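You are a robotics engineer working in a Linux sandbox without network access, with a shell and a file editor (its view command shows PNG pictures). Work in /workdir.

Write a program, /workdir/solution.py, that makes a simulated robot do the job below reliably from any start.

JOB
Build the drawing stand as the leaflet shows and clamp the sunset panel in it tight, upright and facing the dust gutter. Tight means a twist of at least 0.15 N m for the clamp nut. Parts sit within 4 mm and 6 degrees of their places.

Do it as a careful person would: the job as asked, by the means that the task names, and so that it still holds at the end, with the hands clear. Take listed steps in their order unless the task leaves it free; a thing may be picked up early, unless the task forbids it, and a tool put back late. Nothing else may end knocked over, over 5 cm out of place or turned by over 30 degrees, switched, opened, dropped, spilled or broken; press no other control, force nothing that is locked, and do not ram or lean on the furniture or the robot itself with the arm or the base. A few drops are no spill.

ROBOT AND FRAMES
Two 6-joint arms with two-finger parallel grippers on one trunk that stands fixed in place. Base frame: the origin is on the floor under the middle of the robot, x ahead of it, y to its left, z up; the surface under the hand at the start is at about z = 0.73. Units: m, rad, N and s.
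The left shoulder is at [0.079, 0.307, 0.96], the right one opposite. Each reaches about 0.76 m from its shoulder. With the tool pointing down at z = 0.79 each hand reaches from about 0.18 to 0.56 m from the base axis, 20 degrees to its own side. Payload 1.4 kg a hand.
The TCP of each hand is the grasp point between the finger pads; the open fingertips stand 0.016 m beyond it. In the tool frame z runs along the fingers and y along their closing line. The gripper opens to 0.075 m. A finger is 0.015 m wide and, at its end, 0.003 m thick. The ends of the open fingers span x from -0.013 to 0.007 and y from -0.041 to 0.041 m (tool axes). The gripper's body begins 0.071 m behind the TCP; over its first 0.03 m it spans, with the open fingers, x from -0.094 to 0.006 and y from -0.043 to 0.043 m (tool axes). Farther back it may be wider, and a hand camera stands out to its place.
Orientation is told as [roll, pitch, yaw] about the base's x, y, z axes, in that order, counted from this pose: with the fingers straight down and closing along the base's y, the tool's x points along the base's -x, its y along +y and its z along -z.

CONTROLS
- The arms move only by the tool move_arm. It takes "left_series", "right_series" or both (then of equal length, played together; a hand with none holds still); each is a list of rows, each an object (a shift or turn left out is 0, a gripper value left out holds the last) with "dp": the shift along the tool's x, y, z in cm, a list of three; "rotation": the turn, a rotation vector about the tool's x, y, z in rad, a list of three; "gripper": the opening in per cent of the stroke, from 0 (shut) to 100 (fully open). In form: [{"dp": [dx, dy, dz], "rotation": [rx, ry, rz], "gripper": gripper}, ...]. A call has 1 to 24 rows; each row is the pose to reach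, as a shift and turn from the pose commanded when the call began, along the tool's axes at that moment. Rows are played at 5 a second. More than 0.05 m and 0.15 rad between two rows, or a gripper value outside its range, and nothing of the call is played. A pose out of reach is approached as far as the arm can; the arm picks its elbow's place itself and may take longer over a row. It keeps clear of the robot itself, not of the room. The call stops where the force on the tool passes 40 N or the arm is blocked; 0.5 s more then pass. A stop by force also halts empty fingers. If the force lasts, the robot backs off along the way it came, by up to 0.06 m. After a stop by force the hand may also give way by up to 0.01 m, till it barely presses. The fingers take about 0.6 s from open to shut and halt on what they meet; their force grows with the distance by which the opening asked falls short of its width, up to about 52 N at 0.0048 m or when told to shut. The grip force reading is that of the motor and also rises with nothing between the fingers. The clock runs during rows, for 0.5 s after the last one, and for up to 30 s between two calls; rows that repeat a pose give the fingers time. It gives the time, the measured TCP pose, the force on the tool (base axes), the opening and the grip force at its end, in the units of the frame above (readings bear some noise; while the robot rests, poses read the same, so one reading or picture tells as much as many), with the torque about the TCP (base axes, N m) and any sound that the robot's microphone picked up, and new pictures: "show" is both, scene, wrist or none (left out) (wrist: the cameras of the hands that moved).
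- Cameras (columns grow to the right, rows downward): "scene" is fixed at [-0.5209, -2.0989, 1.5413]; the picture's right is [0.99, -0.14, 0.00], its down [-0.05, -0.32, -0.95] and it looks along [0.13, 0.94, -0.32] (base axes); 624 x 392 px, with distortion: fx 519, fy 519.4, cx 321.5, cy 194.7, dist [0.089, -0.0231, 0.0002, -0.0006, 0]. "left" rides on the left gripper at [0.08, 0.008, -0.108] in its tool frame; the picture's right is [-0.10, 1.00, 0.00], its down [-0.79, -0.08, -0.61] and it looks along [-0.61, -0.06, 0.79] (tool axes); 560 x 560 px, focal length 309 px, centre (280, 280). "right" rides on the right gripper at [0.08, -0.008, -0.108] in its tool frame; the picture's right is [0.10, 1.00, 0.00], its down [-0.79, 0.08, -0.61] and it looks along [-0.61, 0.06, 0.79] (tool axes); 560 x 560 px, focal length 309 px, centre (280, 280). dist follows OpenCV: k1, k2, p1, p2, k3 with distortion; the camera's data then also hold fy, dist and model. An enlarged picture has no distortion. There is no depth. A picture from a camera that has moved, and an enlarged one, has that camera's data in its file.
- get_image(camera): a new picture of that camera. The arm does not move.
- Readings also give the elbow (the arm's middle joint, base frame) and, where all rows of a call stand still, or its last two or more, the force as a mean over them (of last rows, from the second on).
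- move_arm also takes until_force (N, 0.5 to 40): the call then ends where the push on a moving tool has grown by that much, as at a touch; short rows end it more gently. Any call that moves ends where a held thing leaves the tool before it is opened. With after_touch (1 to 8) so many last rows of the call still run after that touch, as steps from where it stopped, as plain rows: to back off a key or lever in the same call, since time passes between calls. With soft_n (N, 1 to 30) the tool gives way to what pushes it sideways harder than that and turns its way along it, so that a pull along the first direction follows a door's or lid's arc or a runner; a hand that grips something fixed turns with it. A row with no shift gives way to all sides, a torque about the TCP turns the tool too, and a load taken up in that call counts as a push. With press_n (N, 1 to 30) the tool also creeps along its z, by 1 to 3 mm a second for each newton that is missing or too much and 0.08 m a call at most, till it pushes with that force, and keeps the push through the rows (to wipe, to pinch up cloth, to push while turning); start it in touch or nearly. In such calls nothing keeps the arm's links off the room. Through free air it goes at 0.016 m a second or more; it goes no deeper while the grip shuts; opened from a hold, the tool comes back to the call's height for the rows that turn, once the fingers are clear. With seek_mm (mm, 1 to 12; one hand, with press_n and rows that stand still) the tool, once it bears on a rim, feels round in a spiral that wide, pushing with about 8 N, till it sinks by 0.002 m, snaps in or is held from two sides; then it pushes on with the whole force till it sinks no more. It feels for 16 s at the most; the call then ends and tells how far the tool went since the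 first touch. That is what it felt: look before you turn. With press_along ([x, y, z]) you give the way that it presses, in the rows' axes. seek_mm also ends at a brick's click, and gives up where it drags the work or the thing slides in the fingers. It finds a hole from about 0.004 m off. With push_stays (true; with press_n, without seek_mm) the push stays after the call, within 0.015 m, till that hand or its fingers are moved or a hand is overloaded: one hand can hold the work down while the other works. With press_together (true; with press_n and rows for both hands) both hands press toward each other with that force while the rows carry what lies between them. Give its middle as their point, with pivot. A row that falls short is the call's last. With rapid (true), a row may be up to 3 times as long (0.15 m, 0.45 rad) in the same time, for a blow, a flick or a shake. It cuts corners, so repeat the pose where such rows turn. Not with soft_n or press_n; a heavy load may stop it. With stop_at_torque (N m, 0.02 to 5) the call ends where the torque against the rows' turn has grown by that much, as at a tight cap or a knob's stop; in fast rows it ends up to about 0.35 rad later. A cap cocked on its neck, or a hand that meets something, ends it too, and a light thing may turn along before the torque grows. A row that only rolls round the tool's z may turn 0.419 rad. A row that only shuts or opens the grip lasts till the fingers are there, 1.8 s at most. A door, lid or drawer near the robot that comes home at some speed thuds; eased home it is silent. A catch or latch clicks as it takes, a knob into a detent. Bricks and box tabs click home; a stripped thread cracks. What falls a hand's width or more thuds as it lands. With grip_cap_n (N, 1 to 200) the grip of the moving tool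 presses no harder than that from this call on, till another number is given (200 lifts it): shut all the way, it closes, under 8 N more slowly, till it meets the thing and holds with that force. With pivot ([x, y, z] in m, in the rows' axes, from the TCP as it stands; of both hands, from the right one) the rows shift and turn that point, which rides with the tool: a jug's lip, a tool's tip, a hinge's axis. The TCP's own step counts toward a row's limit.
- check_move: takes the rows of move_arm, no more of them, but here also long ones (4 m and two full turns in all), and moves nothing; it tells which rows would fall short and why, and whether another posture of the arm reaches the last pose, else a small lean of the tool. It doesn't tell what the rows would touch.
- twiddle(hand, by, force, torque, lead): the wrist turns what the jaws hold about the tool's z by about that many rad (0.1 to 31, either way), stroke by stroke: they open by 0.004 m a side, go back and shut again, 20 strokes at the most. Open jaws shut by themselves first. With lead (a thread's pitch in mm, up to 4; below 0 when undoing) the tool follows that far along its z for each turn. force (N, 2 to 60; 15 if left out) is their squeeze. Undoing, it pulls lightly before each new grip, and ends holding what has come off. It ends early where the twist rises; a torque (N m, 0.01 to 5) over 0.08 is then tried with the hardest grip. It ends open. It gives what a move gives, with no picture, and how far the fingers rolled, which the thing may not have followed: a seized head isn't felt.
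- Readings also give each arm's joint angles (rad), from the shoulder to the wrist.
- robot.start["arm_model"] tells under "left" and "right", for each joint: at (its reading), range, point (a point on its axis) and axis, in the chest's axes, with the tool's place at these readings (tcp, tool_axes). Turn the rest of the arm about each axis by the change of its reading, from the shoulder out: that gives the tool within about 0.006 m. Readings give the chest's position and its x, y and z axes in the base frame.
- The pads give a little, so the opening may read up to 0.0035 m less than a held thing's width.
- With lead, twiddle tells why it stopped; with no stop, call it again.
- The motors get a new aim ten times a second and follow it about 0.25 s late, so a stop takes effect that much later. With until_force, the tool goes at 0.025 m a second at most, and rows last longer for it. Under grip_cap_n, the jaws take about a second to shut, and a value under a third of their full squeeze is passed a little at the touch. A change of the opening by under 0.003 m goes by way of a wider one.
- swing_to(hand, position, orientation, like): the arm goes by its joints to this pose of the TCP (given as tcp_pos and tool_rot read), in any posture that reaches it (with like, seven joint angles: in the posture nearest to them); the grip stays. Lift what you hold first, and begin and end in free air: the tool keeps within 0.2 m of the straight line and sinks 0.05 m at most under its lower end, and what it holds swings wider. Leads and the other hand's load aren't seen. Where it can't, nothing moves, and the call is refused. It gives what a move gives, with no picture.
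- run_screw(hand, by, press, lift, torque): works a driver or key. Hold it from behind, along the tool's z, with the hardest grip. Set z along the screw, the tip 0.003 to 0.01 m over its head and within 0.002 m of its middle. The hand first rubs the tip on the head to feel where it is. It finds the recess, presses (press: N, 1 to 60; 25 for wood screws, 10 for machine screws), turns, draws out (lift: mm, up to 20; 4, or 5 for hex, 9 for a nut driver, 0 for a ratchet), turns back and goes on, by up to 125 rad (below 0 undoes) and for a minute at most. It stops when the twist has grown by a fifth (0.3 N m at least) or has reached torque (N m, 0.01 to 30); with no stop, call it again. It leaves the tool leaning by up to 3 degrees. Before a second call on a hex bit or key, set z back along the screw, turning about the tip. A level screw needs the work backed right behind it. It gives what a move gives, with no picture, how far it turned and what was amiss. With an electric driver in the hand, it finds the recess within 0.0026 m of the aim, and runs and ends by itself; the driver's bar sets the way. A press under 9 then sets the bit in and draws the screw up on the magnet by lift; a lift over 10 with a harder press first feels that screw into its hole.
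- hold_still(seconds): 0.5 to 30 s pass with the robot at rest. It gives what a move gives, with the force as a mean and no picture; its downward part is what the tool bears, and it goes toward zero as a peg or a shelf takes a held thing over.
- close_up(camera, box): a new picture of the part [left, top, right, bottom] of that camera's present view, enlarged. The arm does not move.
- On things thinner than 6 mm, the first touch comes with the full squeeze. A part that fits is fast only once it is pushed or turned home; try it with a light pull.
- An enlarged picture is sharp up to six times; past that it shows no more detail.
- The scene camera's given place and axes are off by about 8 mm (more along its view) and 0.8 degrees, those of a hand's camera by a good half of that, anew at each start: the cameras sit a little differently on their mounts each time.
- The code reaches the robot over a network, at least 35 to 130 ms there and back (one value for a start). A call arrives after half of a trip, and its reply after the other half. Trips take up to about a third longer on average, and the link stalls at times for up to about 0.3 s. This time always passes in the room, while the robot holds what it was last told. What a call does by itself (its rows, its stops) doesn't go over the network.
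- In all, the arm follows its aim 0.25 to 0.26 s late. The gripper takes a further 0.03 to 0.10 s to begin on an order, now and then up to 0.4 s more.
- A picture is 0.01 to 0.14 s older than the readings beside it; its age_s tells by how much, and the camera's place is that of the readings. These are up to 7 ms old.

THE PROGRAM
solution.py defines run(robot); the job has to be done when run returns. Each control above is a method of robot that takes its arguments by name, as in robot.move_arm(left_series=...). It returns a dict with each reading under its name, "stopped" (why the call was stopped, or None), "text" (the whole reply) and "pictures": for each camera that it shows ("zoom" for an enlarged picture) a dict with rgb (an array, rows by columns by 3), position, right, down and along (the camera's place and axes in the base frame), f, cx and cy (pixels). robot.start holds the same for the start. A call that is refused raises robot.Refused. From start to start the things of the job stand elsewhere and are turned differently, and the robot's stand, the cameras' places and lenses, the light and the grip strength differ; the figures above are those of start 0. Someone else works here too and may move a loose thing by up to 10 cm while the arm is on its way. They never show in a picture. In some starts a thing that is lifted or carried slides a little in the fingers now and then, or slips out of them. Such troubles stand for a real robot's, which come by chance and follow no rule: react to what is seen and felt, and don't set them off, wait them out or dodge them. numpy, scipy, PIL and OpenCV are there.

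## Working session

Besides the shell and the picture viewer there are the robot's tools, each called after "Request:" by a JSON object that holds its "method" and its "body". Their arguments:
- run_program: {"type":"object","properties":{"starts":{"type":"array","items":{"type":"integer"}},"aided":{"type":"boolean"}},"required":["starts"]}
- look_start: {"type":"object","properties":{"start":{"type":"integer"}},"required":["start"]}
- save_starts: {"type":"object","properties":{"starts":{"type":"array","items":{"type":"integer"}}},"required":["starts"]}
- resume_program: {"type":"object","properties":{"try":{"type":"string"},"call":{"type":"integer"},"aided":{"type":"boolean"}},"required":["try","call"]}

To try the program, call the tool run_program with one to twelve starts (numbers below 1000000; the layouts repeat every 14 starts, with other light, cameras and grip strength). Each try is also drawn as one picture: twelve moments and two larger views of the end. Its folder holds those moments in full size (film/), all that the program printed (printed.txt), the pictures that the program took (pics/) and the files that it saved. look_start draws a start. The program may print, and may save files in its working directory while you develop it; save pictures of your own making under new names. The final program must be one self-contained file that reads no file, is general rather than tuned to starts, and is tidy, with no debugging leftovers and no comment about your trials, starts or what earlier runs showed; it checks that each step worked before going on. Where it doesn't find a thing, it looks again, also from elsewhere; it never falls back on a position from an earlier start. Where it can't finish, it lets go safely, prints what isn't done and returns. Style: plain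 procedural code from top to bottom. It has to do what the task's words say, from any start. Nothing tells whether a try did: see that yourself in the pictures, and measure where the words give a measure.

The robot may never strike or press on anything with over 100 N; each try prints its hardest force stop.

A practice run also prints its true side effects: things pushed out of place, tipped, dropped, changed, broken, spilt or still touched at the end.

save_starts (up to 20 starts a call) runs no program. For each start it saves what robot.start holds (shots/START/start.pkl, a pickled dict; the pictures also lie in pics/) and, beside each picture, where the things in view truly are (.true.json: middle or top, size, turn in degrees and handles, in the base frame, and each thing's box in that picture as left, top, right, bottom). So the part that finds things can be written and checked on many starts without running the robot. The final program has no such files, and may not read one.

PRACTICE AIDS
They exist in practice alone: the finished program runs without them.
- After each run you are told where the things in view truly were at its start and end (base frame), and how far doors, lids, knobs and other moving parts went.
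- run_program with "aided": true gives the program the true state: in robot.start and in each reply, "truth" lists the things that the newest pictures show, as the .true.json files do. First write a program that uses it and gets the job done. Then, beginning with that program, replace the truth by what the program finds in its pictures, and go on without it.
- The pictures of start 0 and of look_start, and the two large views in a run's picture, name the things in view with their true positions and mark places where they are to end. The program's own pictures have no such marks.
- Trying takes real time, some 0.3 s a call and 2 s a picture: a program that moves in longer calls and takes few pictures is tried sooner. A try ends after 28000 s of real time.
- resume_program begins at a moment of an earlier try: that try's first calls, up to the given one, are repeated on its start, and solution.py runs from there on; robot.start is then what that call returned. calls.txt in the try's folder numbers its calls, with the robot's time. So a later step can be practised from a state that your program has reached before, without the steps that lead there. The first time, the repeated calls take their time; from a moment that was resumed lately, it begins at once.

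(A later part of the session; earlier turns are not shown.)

```bash
cd /workdir && ls -la . dev runs shots && cat solution.py
```

```text
.:
total 36
drwxr-xr-x  7 agent agent 4096 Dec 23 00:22 .
drwxr-xr-x 22 root  root  4096 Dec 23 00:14 ..
drwxr-xr-x  2 agent agent 4096 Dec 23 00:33 dev
drwxr-xr-x  2 agent agent 4096 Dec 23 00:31 pics
drwxr-xr-x 14 agent agent 4096 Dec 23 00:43 runs
drwxr-xr-x 16 agent agent 4096 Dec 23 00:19 shots
-rw-r--r--  1 agent agent 2702 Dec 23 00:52 solution.py
drwxr-xr-x  3 agent agent 4096 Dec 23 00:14 start0

dev:
total 28
drwxr-xr-x 2 agent agent 4096 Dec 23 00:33 .
drwxr-xr-x 7 agent agent 4096 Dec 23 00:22 ..
-rw-r--r-- 1 agent agent 2036 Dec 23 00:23 kin.py
-rw-r--r-- 1 agent agent  327 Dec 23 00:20 lib0.py
-rw-r--r-- 1 agent agent 2638 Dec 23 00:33 models0.py
-rw-r--r-- 1 agent agent 5293 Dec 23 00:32 vis0.py

runs:
total 56
drwxr-xr-x 14 agent agent 4096 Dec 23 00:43 .
drwxr-xr-x  7 agent agent 4096 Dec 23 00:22 ..
drwxr-xr-x  3 agent agent 4096 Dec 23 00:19 002_start1
drwxr-xr-x  4 agent agent 4096 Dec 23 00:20 003_start1
drwxr-xr-x  4 agent agent 4096 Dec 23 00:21 004_start1
drwxr-xr-x  4 agent agent 4096 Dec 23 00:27 005_start1
drwxr-xr-x  4 agent agent 4096 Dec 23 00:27 005_start2
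drwxr-xr-x  4 agent agent 4096 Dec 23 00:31 006_start1
drwxr-xr-x  4 agent agent 4096 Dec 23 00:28 006_start11
drwxr-xr-x  4 agent agent 4096 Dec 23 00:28 006_start3
drwxr-xr-x  4 agent agent 4096 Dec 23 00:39 007_start1
drwxr-xr-x  4 agent agent 4096 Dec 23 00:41 008_start1
drwxr-xr-x  4 agent agent 4096 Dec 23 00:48 009_start12
drwxr-xr-x  4 agent agent 4096 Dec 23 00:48 009_start2

shots:
total 64
drwxr-xr-x 16 agent agent 4096 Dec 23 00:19 .
drwxr-xr-x  7 agent agent 4096 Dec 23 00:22 ..
drwxr-xr-x  3 agent agent 4096 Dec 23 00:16 0
drwxr-xr-x  3 agent agent 4096 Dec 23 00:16 1
drwxr-xr-x  3 agent agent 4096 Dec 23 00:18 10
drwxr-xr-x  3 agent agent 4096 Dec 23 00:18 11
drwxr-xr-x  3 agent agent 4096 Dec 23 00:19 12
drwxr-xr-x  3 agent agent 4096 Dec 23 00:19 13
drwxr-xr-x  3 agent agent 4096 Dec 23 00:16 2
drwxr-xr-x  3 agent agent 4096 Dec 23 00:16 3
drwxr-xr-x  3 agent agent 4096 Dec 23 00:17 4
drwxr-xr-x  3 agent agent 4096 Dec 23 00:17 5
drwxr-xr-x  3 agent agent 4096 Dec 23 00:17 6
drwxr-xr-x  3 agent agent 4096 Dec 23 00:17 7
drwxr-xr-x  3 agent agent 4096 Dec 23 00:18 8
drwxr-xr-x  3 agent agent 4096 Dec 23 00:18 9
import numpy as np, time, pickle, os, math
from scipy.spatial.transform import Rotation as Rot
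from PIL import Image
R0=np.diag([-1.,1.,-1.])
def rpy2R(r): return Rot.from_euler('xyz',r).as_matrix()@R0
def R2rpy(R): return Rot.from_matrix(R@R0).as_euler('xyz')
def frame(p=(0,0,0),R=None):
    T=np.eye(4);T[:3,3]=p
    if R is not None:T[:3,:3]=R
    return T
def rx(a): c,s=math.cos(a),math.sin(a); return np.array([[1,0,0,0],[0,c,-s,0],[0,s,c,0],[0,0,0,1.]])
def ry(a): c,s=math.cos(a),math.sin(a); return np.array([[c,0,s,0],[0,1,0,0],[-s,0,c,0],[0,0,0,1.]])
def rz(a): c,s=math.cos(a),math.sin(a); return np.array([[c,-s,0,0],[s,c,0,0],[0,0,1,0],[0,0,0,1.]])
def tr(x=0,y=0,z=0): return frame((x,y,z))
inv=np.linalg.inv
DOWN=frame(R=R0)
SIDE={'left':1,'right':-1}
def pose(r,h): return frame(r[h+'_tcp_pos'],rpy2R(r[h+'_tool_rot']))
def joints(r,h):
    q=r[h+'_joint angles'];s=SIDE[h]
    return np.array([-s*q[0],q[1],q[3]-np.pi/2,q[4],s*(q[5]-np.pi/2),-s*q[6]])
LO=np.array([-2.5,-1.536,-1.536,-1.536,-1.536,-2.059]);HI=np.array([2.5,2.059,1.483,1.536,1.536,2.059])
def chain(h,a):
    F=[tr(.06,.3*SIDE[h],.96)@rz(a[0])]
    F.append(F[-1]@tr(.02)@ry(a[1]))
    F.append(F[-1]@tr(0,0,.264)@ry(a[2]))
    F.append(F[-1]@tr(.245,0,.06)@ry(a[3]))
    F.append(F[-1]@tr(.074)@rz(a[4]))
    F.append(F[-1]@rx(a[5]))
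    F.append(F[-1]@tr(.1663,0,-.044)@ry(np.pi/2))
    return F
def ik(h,T):
    W=T[:3,3]-.1663*T[:3,2]-.044*T[:3,0]-[.06,.3*SIDE[h],.96]
    a1=math.atan2(W[1],W[0])
    M=rz(-a1)[:3,:3]@T[:3,:3]@ry(-np.pi/2)[:3,:3]
    a5=math.asin(max(-1,min(1,M[1,0])));phi=math.atan2(-M[2,0],M[0,0]);a6=math.atan2(-M[1,2],M[1,1])
    u=math.hypot(W[0],W[1])-.02-.074*math.cos(phi);v=W[2]+.074*math.sin(phi)
    d=math.hypot(u,v);l1=.264;l2=math.hypot(.245,.06)
    c=(d*d-l1*l1-l2*l2)/(2*l1*l2)
    b=math.acos(max(-1,min(1,c)))
    a2=math.atan2(u,v)-math.atan2(l2*math.sin(b),l1+l2*math.cos(b))
    a3=b-math.atan2(.245,.06)
    a=np.array([a1,a2,a3,phi-a2-a3,a5,a6])
    return a,min((a-LO).min(),(HI-a).min(),(l1+l2-d)*10)
def run(robot):
    log=[]
    def swing(h,T):
        return robot.swing_to(hand=h,position=T[:3,3].tolist(),orientation=R2rpy(T[:3,:3]).tolist())
    for h,s in SIDE.items(): swing(h,tr(.3,.36*s,1.02)@DOWN)
    t=time.time()
    for h,s in SIDE.items():
        for x,y,z,yaw,tilt in [(.33,.10,1.08,0,.36),(.33,.10,1.0,0,.1),(.38,.16,1.0,-1.5,.15),(.42,.34,1.0,-1.4,.6),(.38,.42,1.08,0,.42),(.3,.36,1.02,0,0)]:
            swing(h,tr(x,y*s,z)@rz(yaw*s)@ry(-tilt)@DOWN)
            r=robot.hold_still(seconds=.5)
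            log.append((h,r,robot.get_image(camera=h)['pictures'][h]))
    print(time.time()-t)
    pickle.dump((robot.start,log),open('log.pkl','wb'))
```

```bash
cd /workdir && cat dev/vis0.py dev/models0.py; cat shots/0/pics/*.true.json | head -150
```

```text
from kin import *
import cv2
def cam_of(p): return frame(p['position'],Rot.from_matrix(np.c_[p['right'],p['down'],p['along']]).as_matrix())
def prep(p):
    im=np.sqrt(p['rgb'].astype(np.float32)+8)*22
    im=cv2.GaussianBlur(im,(0,0),.7)
    gx=cv2.Scharr(im,-1,1,0)/32;gy=cv2.Scharr(im,-1,0,1)/32
    return dict(rgb=p['rgb'],f=p['f'],c=np.array([p['cx']-.5,p['cy']-.5]),gx=gx,gy=gy,dark=cv2.dilate(cv2.morphologyEx(((p['rgb'].max(2)<75)&(np.ptp(p['rgb'],axis=2)<14)).astype(np.uint8),cv2.MORPH_OPEN,np.ones((7,7))),np.ones((9,9))))
def app(T,P): return P@T[:3,:3].T+T[:3,3]
def proj(v,P): return v['f']*P[...,:2]/P[...,2:]+v['c']
def twist(x): return frame(x[:3],Rot.from_rotvec(x[3:]).as_matrix())
def seg(a,b,n):
    a=np.array(a,float);b=np.array(b,float);t=(np.arange(n)+1)/(n+1)
    return np.c_[a+t[:,None]*(b-a),np.tile((b-a)/np.linalg.norm(b-a),(n,1)),np.zeros(n)]
def rect(x0,x1,y0,y1,z,nx,ny):
    return np.vstack([seg((x0,y,z),(x1,y,z),nx) for y in(y0,y1)]+[seg((x,y0,z),(x,y1,z),ny) for x in(x0,x1)])
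def boxe(x0,x1,y0,y1,z0,z1,nx,ny,nz,bottom=True):
    return np.vstack([rect(x0,x1,y0,y1,z,nx,ny) for z in((z0,z1) if bottom else (z1,))]+[seg((x,y,z0),(x,y,z1),nz) for x in(x0,x1) for y in(y0,y1)])
def circ(x,y,z,r,n):
    a=np.arange(n)*2*np.pi/n
    return np.c_[x+r*np.cos(a),y+r*np.sin(a),z+0*a,-np.sin(a),np.cos(a),0*a,0*a]
def cyl(x,y,z0,z1,r,n):
    s=seg((x,y,z0),(x,y,z1),n);a=s.copy();a[:,6]=r;s[:,6]=-r
    return np.vstack([a,s])
def points(E,T):
    eye=inv(T)[:3,3];P=E[:,:3].copy()
    s=np.cross(P-eye,E[:,3:6]);s/=np.linalg.norm(s,axis=1)[:,None]+1e-12
    return P+s*E[:,6:7]
def hidden(P,eye,boxes,m=-.0002):
    B=np.array(boxes).reshape(-1,3,2);d=(P-eye)[:,None,:]+1e-12
    t0=(B[:,:,0]-m-eye)/d;t1=(B[:,:,1]+m-eye)/d
    a=np.minimum(t0,t1).max(2);b=np.maximum(t0,t1).min(2)
    return ((a<b)&(a<1)&(b>0)).any(1)
def visible(v,M,T,occ=()):
    E,B=M;P=points(E,T);Pc=app(T,P);u=proj(v,Pc)
    t=proj(v,app(T,P+E[:,3:6]*1e-4))-u;ln=np.linalg.norm(t,axis=1)
    n=np.c_[-t[:,1],t[:,0]]/(ln[:,None]+1e-12)
    ok=(Pc[:,2]>.02)&(u>4).all(1)&(u<555).all(1)&~hidden(P,inv(T)[:3,3],B)&(ln*Pc[:,2]/v['f']>.25e-4)
    ui=np.clip(u,0,559).astype(int);ok&=v['dark'][ui[:,1],ui[:,0]]==0
    for B2,T2 in occ: ok&=~hidden(app(inv(T2),Pc),inv(T2)[:3,3],B2,.001)
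    return np.nonzero(ok)[0],P[ok],u[ok],n[ok]
def maps(v):
    if 'maps' not in v:
        out=[]
        for k in range(12):
            a=k*np.pi/12
            g=np.linalg.norm(v['gx']*np.cos(a)+v['gy']*np.sin(a),axis=2);h=np.linalg.norm(-v['gx']*np.sin(a)+v['gy']*np.cos(a),axis=2)
            s=np.maximum(g-1.5*h,0);out.append(cv2.GaussianBlur((s/(s+10)).astype(np.float32),(0,0),1.5))
        v['maps']=np.array(out)
    return v['maps']
def align(v,M,T,rad=30,rots=(-.06,-.04,-.02,0,.02,.04,.06),scales=(.96,1,1.04)):
    mp=maps(v);best=(-1,)
    g=np.arange(-rad,rad+1,2);du,dv=[x.ravel() for x in np.meshgrid(g,g)]
    ray=T[:3,3]/np.linalg.norm(T[:3,3])
    for r in rots:
      for s in scales:
        T1=twist(np.r_[T[:3,3]*(s-1),ray*r])@T
        _,P,u,n=visible(v,M,T1)
        k=np.round(np.arctan2(n[:,1],n[:,0])/np.pi*12).astype(int)%12
        x=(u-v['c'])/v['f']
        uu=u[:,0:1]+du*(1+x[:,0:1]**2)+dv*x[:,0:1]*x[:,1:2];vv=u[:,1:2]+dv*(1+x[:,1:2]**2)+du*x[:,0:1]*x[:,1:2]
        sc=mp[k[:,None],np.clip(vv+.5,0,559).astype(int),np.clip(uu+.5,0,559).astype(int)].mean(0)
        i=sc.argmax()
        if sc[i]>best[0]: best=(sc[i],twist(np.r_[0,0,0,-dv[i]/v['f'],du[i]/v['f'],0])@T1)
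    return best[1]
def measure(v,u,n,rad):
    s=np.arange(-rad-1,rad+1.1,.5);t=np.c_[n[:,1],-n[:,0]]
    G=0;H=0
    for o in(-1.2,0,1.2):
        q=(u[:,None]+o*t[:,None]+s[None,:,None]*n[:,None]).astype(np.float32)
        gx=cv2.remap(v['gx'],q,None,cv2.INTER_CUBIC);gy=cv2.remap(v['gy'],q,None,cv2.INTER_CUBIC)
        G=G+gx*n[:,None,0:1]+gy*n[:,None,1:2];H=H+gx*t[:,None,0:1]+gy*t[:,None,1:2]
    g=np.linalg.norm(G,axis=2)/3;h=np.linalg.norm(H,axis=2)/3
    a,b,c=g[:,:-2],g[:,1:-1],g[:,2:]
    sc=(b>=a)*(b>c)*(b>2.5)*(b>2*h[:,1:-1])*np.sqrt(b)*np.exp(-.5*(s[1:-1]/(.6*rad))**2)
    j=sc.argmax(1);i=np.arange(len(u));a,b,c=a[i,j],b[i,j],c[i,j]
    return s[1:-1][j]+.25*(a-c)/(a-2*b+c-1e-9),(sc[i,j]>0)*b/(b+6)
def jac(v,T,P,n):
    Pc=app(T,P);z=Pc[:,2]
    a=v['f']/z[:,None]*np.c_[n,-(n*Pc[:,:2]).sum(1)/z]@T[:3,:3]
    return np.c_[a,np.cross(P,a)]
def refine(v,M,T,rads=(6,4,3,2,2),occ=()):
    for rad in rads:
        idx,P,u,n=visible(v,M,T,occ);d,q=measure(v,u,n,rad);tg=u+d[:,None]*n
        for it in range(4):
            r=((tg-proj(v,app(T,P)))*n).sum(1);w=q/(1+(r/(rad*.25))**2)**2
            J=jac(v,T,P,n);H=J.T@(J*w[:,None])
            T=T@twist(np.linalg.solve(H+np.diag([1e4]*3+[1e2]*3),J.T@(w*r)))
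    return T,dict(idx=idx,tg=tg,n=n,w=w,r=r,H=H,J=J,good=((abs(r)<.8)&(q>0)).mean())
def draw(v,M,T,im=None,z=1):
    if im is None: im=cv2.resize(v['rgb'],None,fx=z,fy=z,interpolation=cv2.INTER_CUBIC)
    _,P,u,n=visible(v,M,T)
    for a in u: cv2.circle(im,tuple((((a+.5)*z-.5)*16).astype(int)),12,(0,0,255),-1,cv2.LINE_AA,4)
    return im
def rectify(v,T,x0,x1,y0,y1,res=.0002):
    X,Y=np.meshgrid(np.arange(x0,x1,res),np.arange(y1,y0,-res))
    u=proj(v,app(T,np.stack([X,Y,0*X],-1))).astype(np.float32)
    return cv2.remap(v['rgb'],u,None,cv2.INTER_CUBIC)
from vis0 import *
def carve(box,holes):
    xs=sorted({box[0],box[1],*[h[i] for h in holes for i in(0,1)]});ys=sorted({box[2],box[3],*[h[i] for h in holes for i in(2,3)]})
    out=[]
    for x0,x1 in zip(xs,xs[1:]):
        for y0,y1 in zip(ys,ys[1:]):
            z=min([box[5]]+[h[4] for h in holes if h[0]<(x0+x1)/2<h[1] and h[2]<(y0+y1)/2<h[3]])
            if z>box[4]: out.append([x0,x1,y0,y1,box[4],z])
    return out
def base(a=120,b=65,h=30,mx=70,my=40,ma=9.5,mb=5.5,ra=101,ry_=-35,rb=18,rd=4.5,px=80,py=5,pr=3):
    a,b,h,mx,my,ma,mb,ra,ry_,rb,rd,px,py,pr=np.array([a,b,h,mx,my,ma,mb,ra,ry_,rb,rd,px,py,pr])/1e3
    H=[[s*mx-ma,s*mx+ma,my-mb,my+mb,.008] for s in(-1,1)]+[[-ra,ra,ry_-rb,ry_+rb,h-rd]]
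    E=[boxe(-a,a,-b,b,0,h,40,24,6)]+[rect(*q[:4],h,6,4) for q in H[:2]]+[rect(*H[2][:4],z,30,6) for z in(h,h-rd)]+[cyl(s*px,py,h,h+.01,pr,4) for s in(-1,1)]
    return np.vstack(E),carve([-a,a,-b,b,0,h],H)
def ledge(a=100,b=18,h=24,ga=92.2,gy=10,gb=3.55,gd=15.5,hx=80,hy=-7,hr=3.6):
    a,b,h,ga,gy,gb,gd,hx,hy,hr=np.array([a,b,h,ga,gy,gb,gd,hx,hy,hr])/1e3
    H=[-ga,ga,gy-gb,gy+gb,h-gd]
    return np.vstack([boxe(-a,a,-b,b,0,h,40,8,5),rect(*H[:4],h,36,2),rect(*H,0,3)]+[circ(s*hx,hy,h,hr,12) for s in(-1,1)]),carve([-a,a,-b,b,0,h],[H])
def rail(a=95,b=11,h=22,mx=70,ma=9.5,mb=5.5,r=3):
    a,b,h,mx,ma,mb,r=np.array([a,b,h,mx,ma,mb,r])/1e3
    H=[[s*mx-ma,s*mx+ma,-mb,mb,0] for s in(-1,1)]
    return np.vstack([boxe(-a,a,-b,b,0,h,40,6,6),cyl(0,0,h,.045,r,8)]+[rect(*q[:4],h,6,4) for q in H]),carve([-a,a,-b,b,0,h],H)
def post(a=13,b=9,l=75,ta=9,tb=5,e=95,ch=1.5):
    a,b,l,ta,tb,e,ch=np.array([a,b,l,ta,tb,e,ch])/1e3
    E=[boxe(-a,a,-b,b,-l,l,7,5,32)]
    for s in(-1,1):
        E+=[seg((x,y,s*l),(x,y,s*(e-ch)),5) for x in(-ta,ta) for y in(-tb,tb)]+[rect(ch-ta,ta-ch,ch-tb,tb-ch,s*e,5,2)]
    return np.vstack(E),[[-a,a,-b,b,-l,l],[-ta,ta,-tb,tb,ch-e,e-ch],[ch-ta,ta-ch,ch-tb,tb-ch,-e,e]]
def clamp(a=25,b=26.5,h=22,hy=7.6,hr=3.7,t=10):
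    a,b,h,hy,hr,t=np.array([a,b,h,hy,hr,t])/1e3
    E=[boxe(-a,a,-b,b,0,h,14,14,6,False),rect(-a,a,-b,b,0,14,0),circ(0,hy,h,hr,14)]+[seg((x,-.01,h-t),(x,.018,h-t),8) for x in(-a,a)]
    return np.vstack(E),[[-a,a,-b,b,h-t,h],[-a,a,-b,-b+.003,0,h],[-a,a,b-.005,b,0,h]]
def nut(r=13.7,r2=12.9,hr=4.3,z0=4,h=14):
    r,r2,hr,z0,h=np.array([r,r2,hr,z0,h])/1e3
    return np.vstack([circ(0,0,h,r2,24),circ(0,0,h,hr,12),circ(0,0,z0,r,24),cyl(0,0,z0,h,r,4)]),[[-.0128*np.cos(a),.0128*np.cos(a),-.0128*np.sin(a),.0128*np.sin(a),z0,h] for a in np.radians([15,30,45,60,75])]
def gutter(a=100,b=17,h=20):
    a,b,h=np.array([a,b,h])/1e3
    return boxe(-a,a,-b,b,0,h,40,6,4),[[-a,a,-b,b,0,h]]
{"time_s": 0.0, "things": [{"name": "stand base", "centre": [0.411, 0.019, 0.759], "size": [0.24, 0.13, 0.044], "yaw": -160.0, "tilt": 3, "foot_top_z": [0.73, 0.789], "box": [0, 231, 96, 354]}, {"name": "stand post", "centre": [0.467, -0.275, 0.748], "size": [0.026, 0.018, 0.19], "yaw": -180.0, "tilt": 90, "foot_top_z": [0.739, 0.757]}, {"name": "stand post", "centre": [0.523, -0.275, 0.748], "size": [0.026, 0.018, 0.19], "yaw": -180.0, "tilt": 90, "foot_top_z": [0.739, 0.757]}, {"name": "head rail", "centre": [0.579, -0.275, 0.762], "size": [0.19, 0.022, 0.047], "yaw": -90.0, "tilt": 0, "foot_top_z": [0.739, 0.786]}, {"name": "grooved ledge", "centre": [0.409, 0.205, 0.749], "size": [0.2, 0.036, 0.024], "yaw": -175.0, "tilt": 4, "foot_top_z": [0.73, 0.768], "box": [56, 172, 166, 321]}, {"name": "dust gutter", "centre": [0.545, 0.235, 0.749], "size": [0.2, 0.034, 0.02], "yaw": -90.0, "tilt": 0, "foot_top_z": [0.739, 0.759], "box": [111, 308, 247, 344]}, {"name": "sunset panel", "centre": [0.659, -0.225, 0.829], "size": [0.18, 0.006, 0.163], "yaw": -90.0, "tilt": 2, "foot_top_z": [0.747, 0.91]}, {"name":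 "panel clamp", "centre": [0.672, 0.112, 0.75], "size": [0.05, 0.053, 0.022], "yaw": 14.0, "tilt": 0, "foot_top_z": [0.739, 0.761]}, {"name": "clamp nut", "centre": [0.592, -0.465, 0.737], "size": [0.028, 0.028, 0.014], "yaw": 171.0, "tilt": 0, "foot_top_z": [0.73, 0.744]}, {"name": "press nut", "centre": [0.485, 0.4, 0.737], "size": [0.031, 0.031, 0.014], "yaw": -90.0, "tilt": 0, "foot_top_z": [0.73, 0.744], "box": [273, 271, 294, 292]}, {"name": "press nut", "centre": [0.485, 0.47, 0.737], "size": [0.031, 0.031, 0.014], "yaw": -90.0, "tilt": 0, "foot_top_z": [0.73, 0.744], "box": [322, 266, 345, 287]}, {"name": "rammer", "centre": [0.552, 0.435, 0.756], "size": [0.022, 0.022, 0.044], "yaw": -90.0, "tilt": 0, "foot_top_z": [0.734, 0.778], "box": [305, 314, 321, 336]}, {"name": "rammer", "centre": [0.552, 0.383, 0.756], "size": [0.022, 0.022, 0.044], "yaw": -90.0, "tilt": 0, "foot_top_z": [0.734, 0.778], "box": [270, 317, 285, 340]}, {"name": "rammer", "centre": [0.552, 0.487, 0.756], "size": [0.022, 0.022, 0.044], "yaw": -90.0, "tilt": 0, "foot_top_z": [0.734, 0.778], "box": [340, 310, 357, 333]}, {"name": "rammer holder", "centre": [0.575, 0.435, 0.74], "size": [0.14, 0.08, 0.02], "yaw": -90.0, "tilt": 0, "foot_top_z": [0.73, 0.75], "box": [264, 296, 359, 348]}, {"name": "rammer", "centre": [0.598, 0.409, 0.756], "size": [0.022, 0.022, 0.044], "yaw": -90.0, "tilt": 0, "foot_top_z": [0.734, 0.778], "box": [290, 335, 305, 357]}]}{"time_s": 0.0, "things": [{"name": "stand base", "centre": [0.411, 0.019, 0.759], "size": [0.24, 0.13, 0.044], "yaw": -160.0, "tilt": 3, "foot_top_z": [0.73, 0.789], "box": [532, 246, 560, 353]}, {"name": "stand post", "centre": [0.467, -0.275, 0.748], "size": [0.026, 0.018, 0.19], "yaw": -180.0, "tilt": 90, "foot_top_z": [0.739, 0.757], "box":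 [348, 292, 461, 313]}, {"name": "stand post", "centre": [0.523, -0.275, 0.748], "size": [0.026, 0.018, 0.19], "yaw": -180.0, "tilt": 90, "foot_top_z": [0.739, 0.757], "box": [341, 315, 448, 333]}, {"name": "head rail", "centre": [0.579, -0.275, 0.762], "size": [0.19, 0.022, 0.047], "yaw": -90.0, "tilt": 0, "foot_top_z": [0.739, 0.786], "box": [334, 334, 351, 351]}, {"name": "grooved ledge", "centre": [0.409, 0.205, 0.749], "size": [0.2, 0.036, 0.024], "yaw": -175.0, "tilt": 4, "foot_top_z": [0.73, 0.768]}, {"name": "dust gutter", "centre": [0.545, 0.235, 0.749], "size": [0.2, 0.034, 0.02], "yaw": -90.0, "tilt": 0, "foot_top_z": [0.739, 0.759]}, {"name": "sunset panel", "centre": [0.659, -0.225, 0.829], "size": [0.18, 0.006, 0.163], "yaw": -90.0, "tilt": 2, "foot_top_z": [0.747, 0.91], "box": [441, 430, 476, 457]}, {"name": "panel clamp", "centre": [0.672, 0.112, 0.75], "size": [0.05, 0.053, 0.022], "yaw": 14.0, "tilt": 0, "foot_top_z": [0.739, 0.761], "box": [529, 374, 560, 396]}, {"name": "clamp nut", "centre": [0.592, -0.465, 0.737], "size": [0.028, 0.028, 0.014], "yaw": 171.0, "tilt": 0, "foot_top_z": [0.73, 0.744], "box": [279, 333, 293, 345]}, {"name": "press nut", "centre": [0.485, 0.4, 0.737], "size": [0.031, 0.031, 0.014], "yaw": -90.0, "tilt": 0, "foot_top_z": [0.73, 0.744]}, {"name": "press nut", "centre": [0.485, 0.47, 0.737], "size": [0.031, 0.031, 0.014], "yaw": -90.0, "tilt": 0, "foot_top_z": [0.73, 0.744]}, {"name": "rammer", "centre": [0.552, 0.435, 0.756], "size": [0.022, 0.022, 0.044], "yaw": -90.0, "tilt": 0, "foot_top_z": [0.734, 0.778]}, {"name": "rammer", "centre": [0.552, 0.383, 0.756], "size": [0.022, 0.022, 0.044], "yaw": -90.0, "tilt": 0, "foot_top_z": [0.734, 0.778]}, {"name": "rammer", "centre": [0.552, 0.487, 0.756], "size": [0.022, 0.022, 0.044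], "yaw": -90.0, "tilt": 0, "foot_top_z": [0.734, 0.778]}, {"name": "rammer holder", "centre": [0.575, 0.435, 0.74], "size": [0.14, 0.08, 0.02], "yaw": -90.0, "tilt": 0, "foot_top_z": [0.73, 0.75]}, {"name": "rammer", "centre": [0.598, 0.409, 0.756], "size": [0.022, 0.022, 0.044], "yaw": -90.0, "tilt": 0, "foot_top_z": [0.734, 0.778]}]}{"time_s": 0.0, "things": [{"name": "stand base", "centre": [0.411, 0.019, 0.759], "size": [0.24, 0.13, 0.044], "yaw": -160.0, "tilt": 3, "foot_top_z": [0.73, 0.789], "box": [426, 196, 488, 220]}, {"name": "stand post", "centre": [0.467, -0.275, 0.748], "size": [0.026, 0.018, 0.19], "yaw": -180.0, "tilt": 90, "foot_top_z": [0.739, 0.757], "box": [486, 222, 513, 243]}, {"name": "stand post", "centre": [0.523, -0.275, 0.748], "size": [0.026, 0.018, 0.19], "yaw": -180.0, "tilt": 90, "foot_top_z": [0.739, 0.757], "box": [499, 222, 527, 243]}, {"name": "head rail", "centre": [0.579, -0.275, 0.762], "size": [0.19, 0.022, 0.047], "yaw": -90.0, "tilt": 0, "foot_top_z": [0.739, 0.786], "box": [511, 220, 542, 243]}, {"name": "grooved ledge", "centre": [0.409, 0.205, 0.749], "size": [0.2, 0.036, 0.024], "yaw": -175.0, "tilt": 4, "foot_top_z": [0.73, 0.768], "box": [421, 189, 462, 201]}, {"name": "dust gutter", "centre": [0.545, 0.235, 0.749], "size": [0.2, 0.034, 0.02], "yaw": -90.0, "tilt": 0, "foot_top_z": [0.739, 0.759], "box": [455, 184, 478, 199]}, {"name": "sunset panel", "centre": [0.659, -0.225, 0.829], "size": [0.18, 0.006, 0.163], "yaw": -90.0, "tilt": 2, "foot_top_z": [0.747, 0.91], "box": [526, 182, 558, 234]}, {"name": "panel clamp", "centre": [0.672, 0.112, 0.75], "size": [0.05, 0.053, 0.022], "yaw": 14.0, "tilt": 0, "foot_top_z": [0.739, 0.761], "box": [494, 195, 511, 204]}, {"name": "clamp nut", "centre": [0.592, -0.465, 0.737], "size":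 [0.028, 0.028, 0.014], "yaw": 171.0, "tilt": 0, "foot_top_z": [0.73, 0.744], "box": [551, 250, 560, 256]}, {"name": "press nut", "centre": [0.485, 0.4, 0.737], "size": [0.031, 0.031, 0.014], "yaw": -90.0, "tilt": 0, "foot_top_z": [0.73, 0.744], "box": [439, 183, 445, 187]}, {"name": "press nut", "centre": [0.485, 0.47, 0.737], "size": [0.031, 0.031, 0.014], "yaw": -90.0, "tilt": 0, "foot_top_z": [0.73, 0.744]}, {"name": "rammer", "centre": [0.552, 0.435, 0.756], "size": [0.022, 0.022, 0.044], "yaw": -90.0, "tilt": 0, "foot_top_z": [0.734, 0.778], "box": [450, 174, 454, 181]}, {"name": "rammer", "centre": [0.552, 0.383, 0.756], "size": [0.022, 0.022, 0.044], "yaw": -90.0, "tilt": 0, "foot_top_z": [0.734, 0.778], "box": [453, 178, 458, 183]}, {"name": "rammer", "centre": [0.552, 0.487, 0.756], "size": [0.022, 0.022, 0.044], "yaw": -90.0, "tilt": 0, "foot_top_z": [0.734, 0.778], "box": [446, 172, 451, 178]}, {"name": "rammer holder", "centre": [0.575, 0.435, 0.74], "size": [0.14, 0.08, 0.02], "yaw": -90.0, "tilt": 0, "foot_top_z": [0.73, 0.75], "box": [444, 176, 469, 187]}, {"name": "rammer", "centre": [0.598, 0.409, 0.756], "size": [0.022, 0.022, 0.044], "yaw": -90.0, "tilt": 0, "foot_top_z": [0.734, 0.778]}]}
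```

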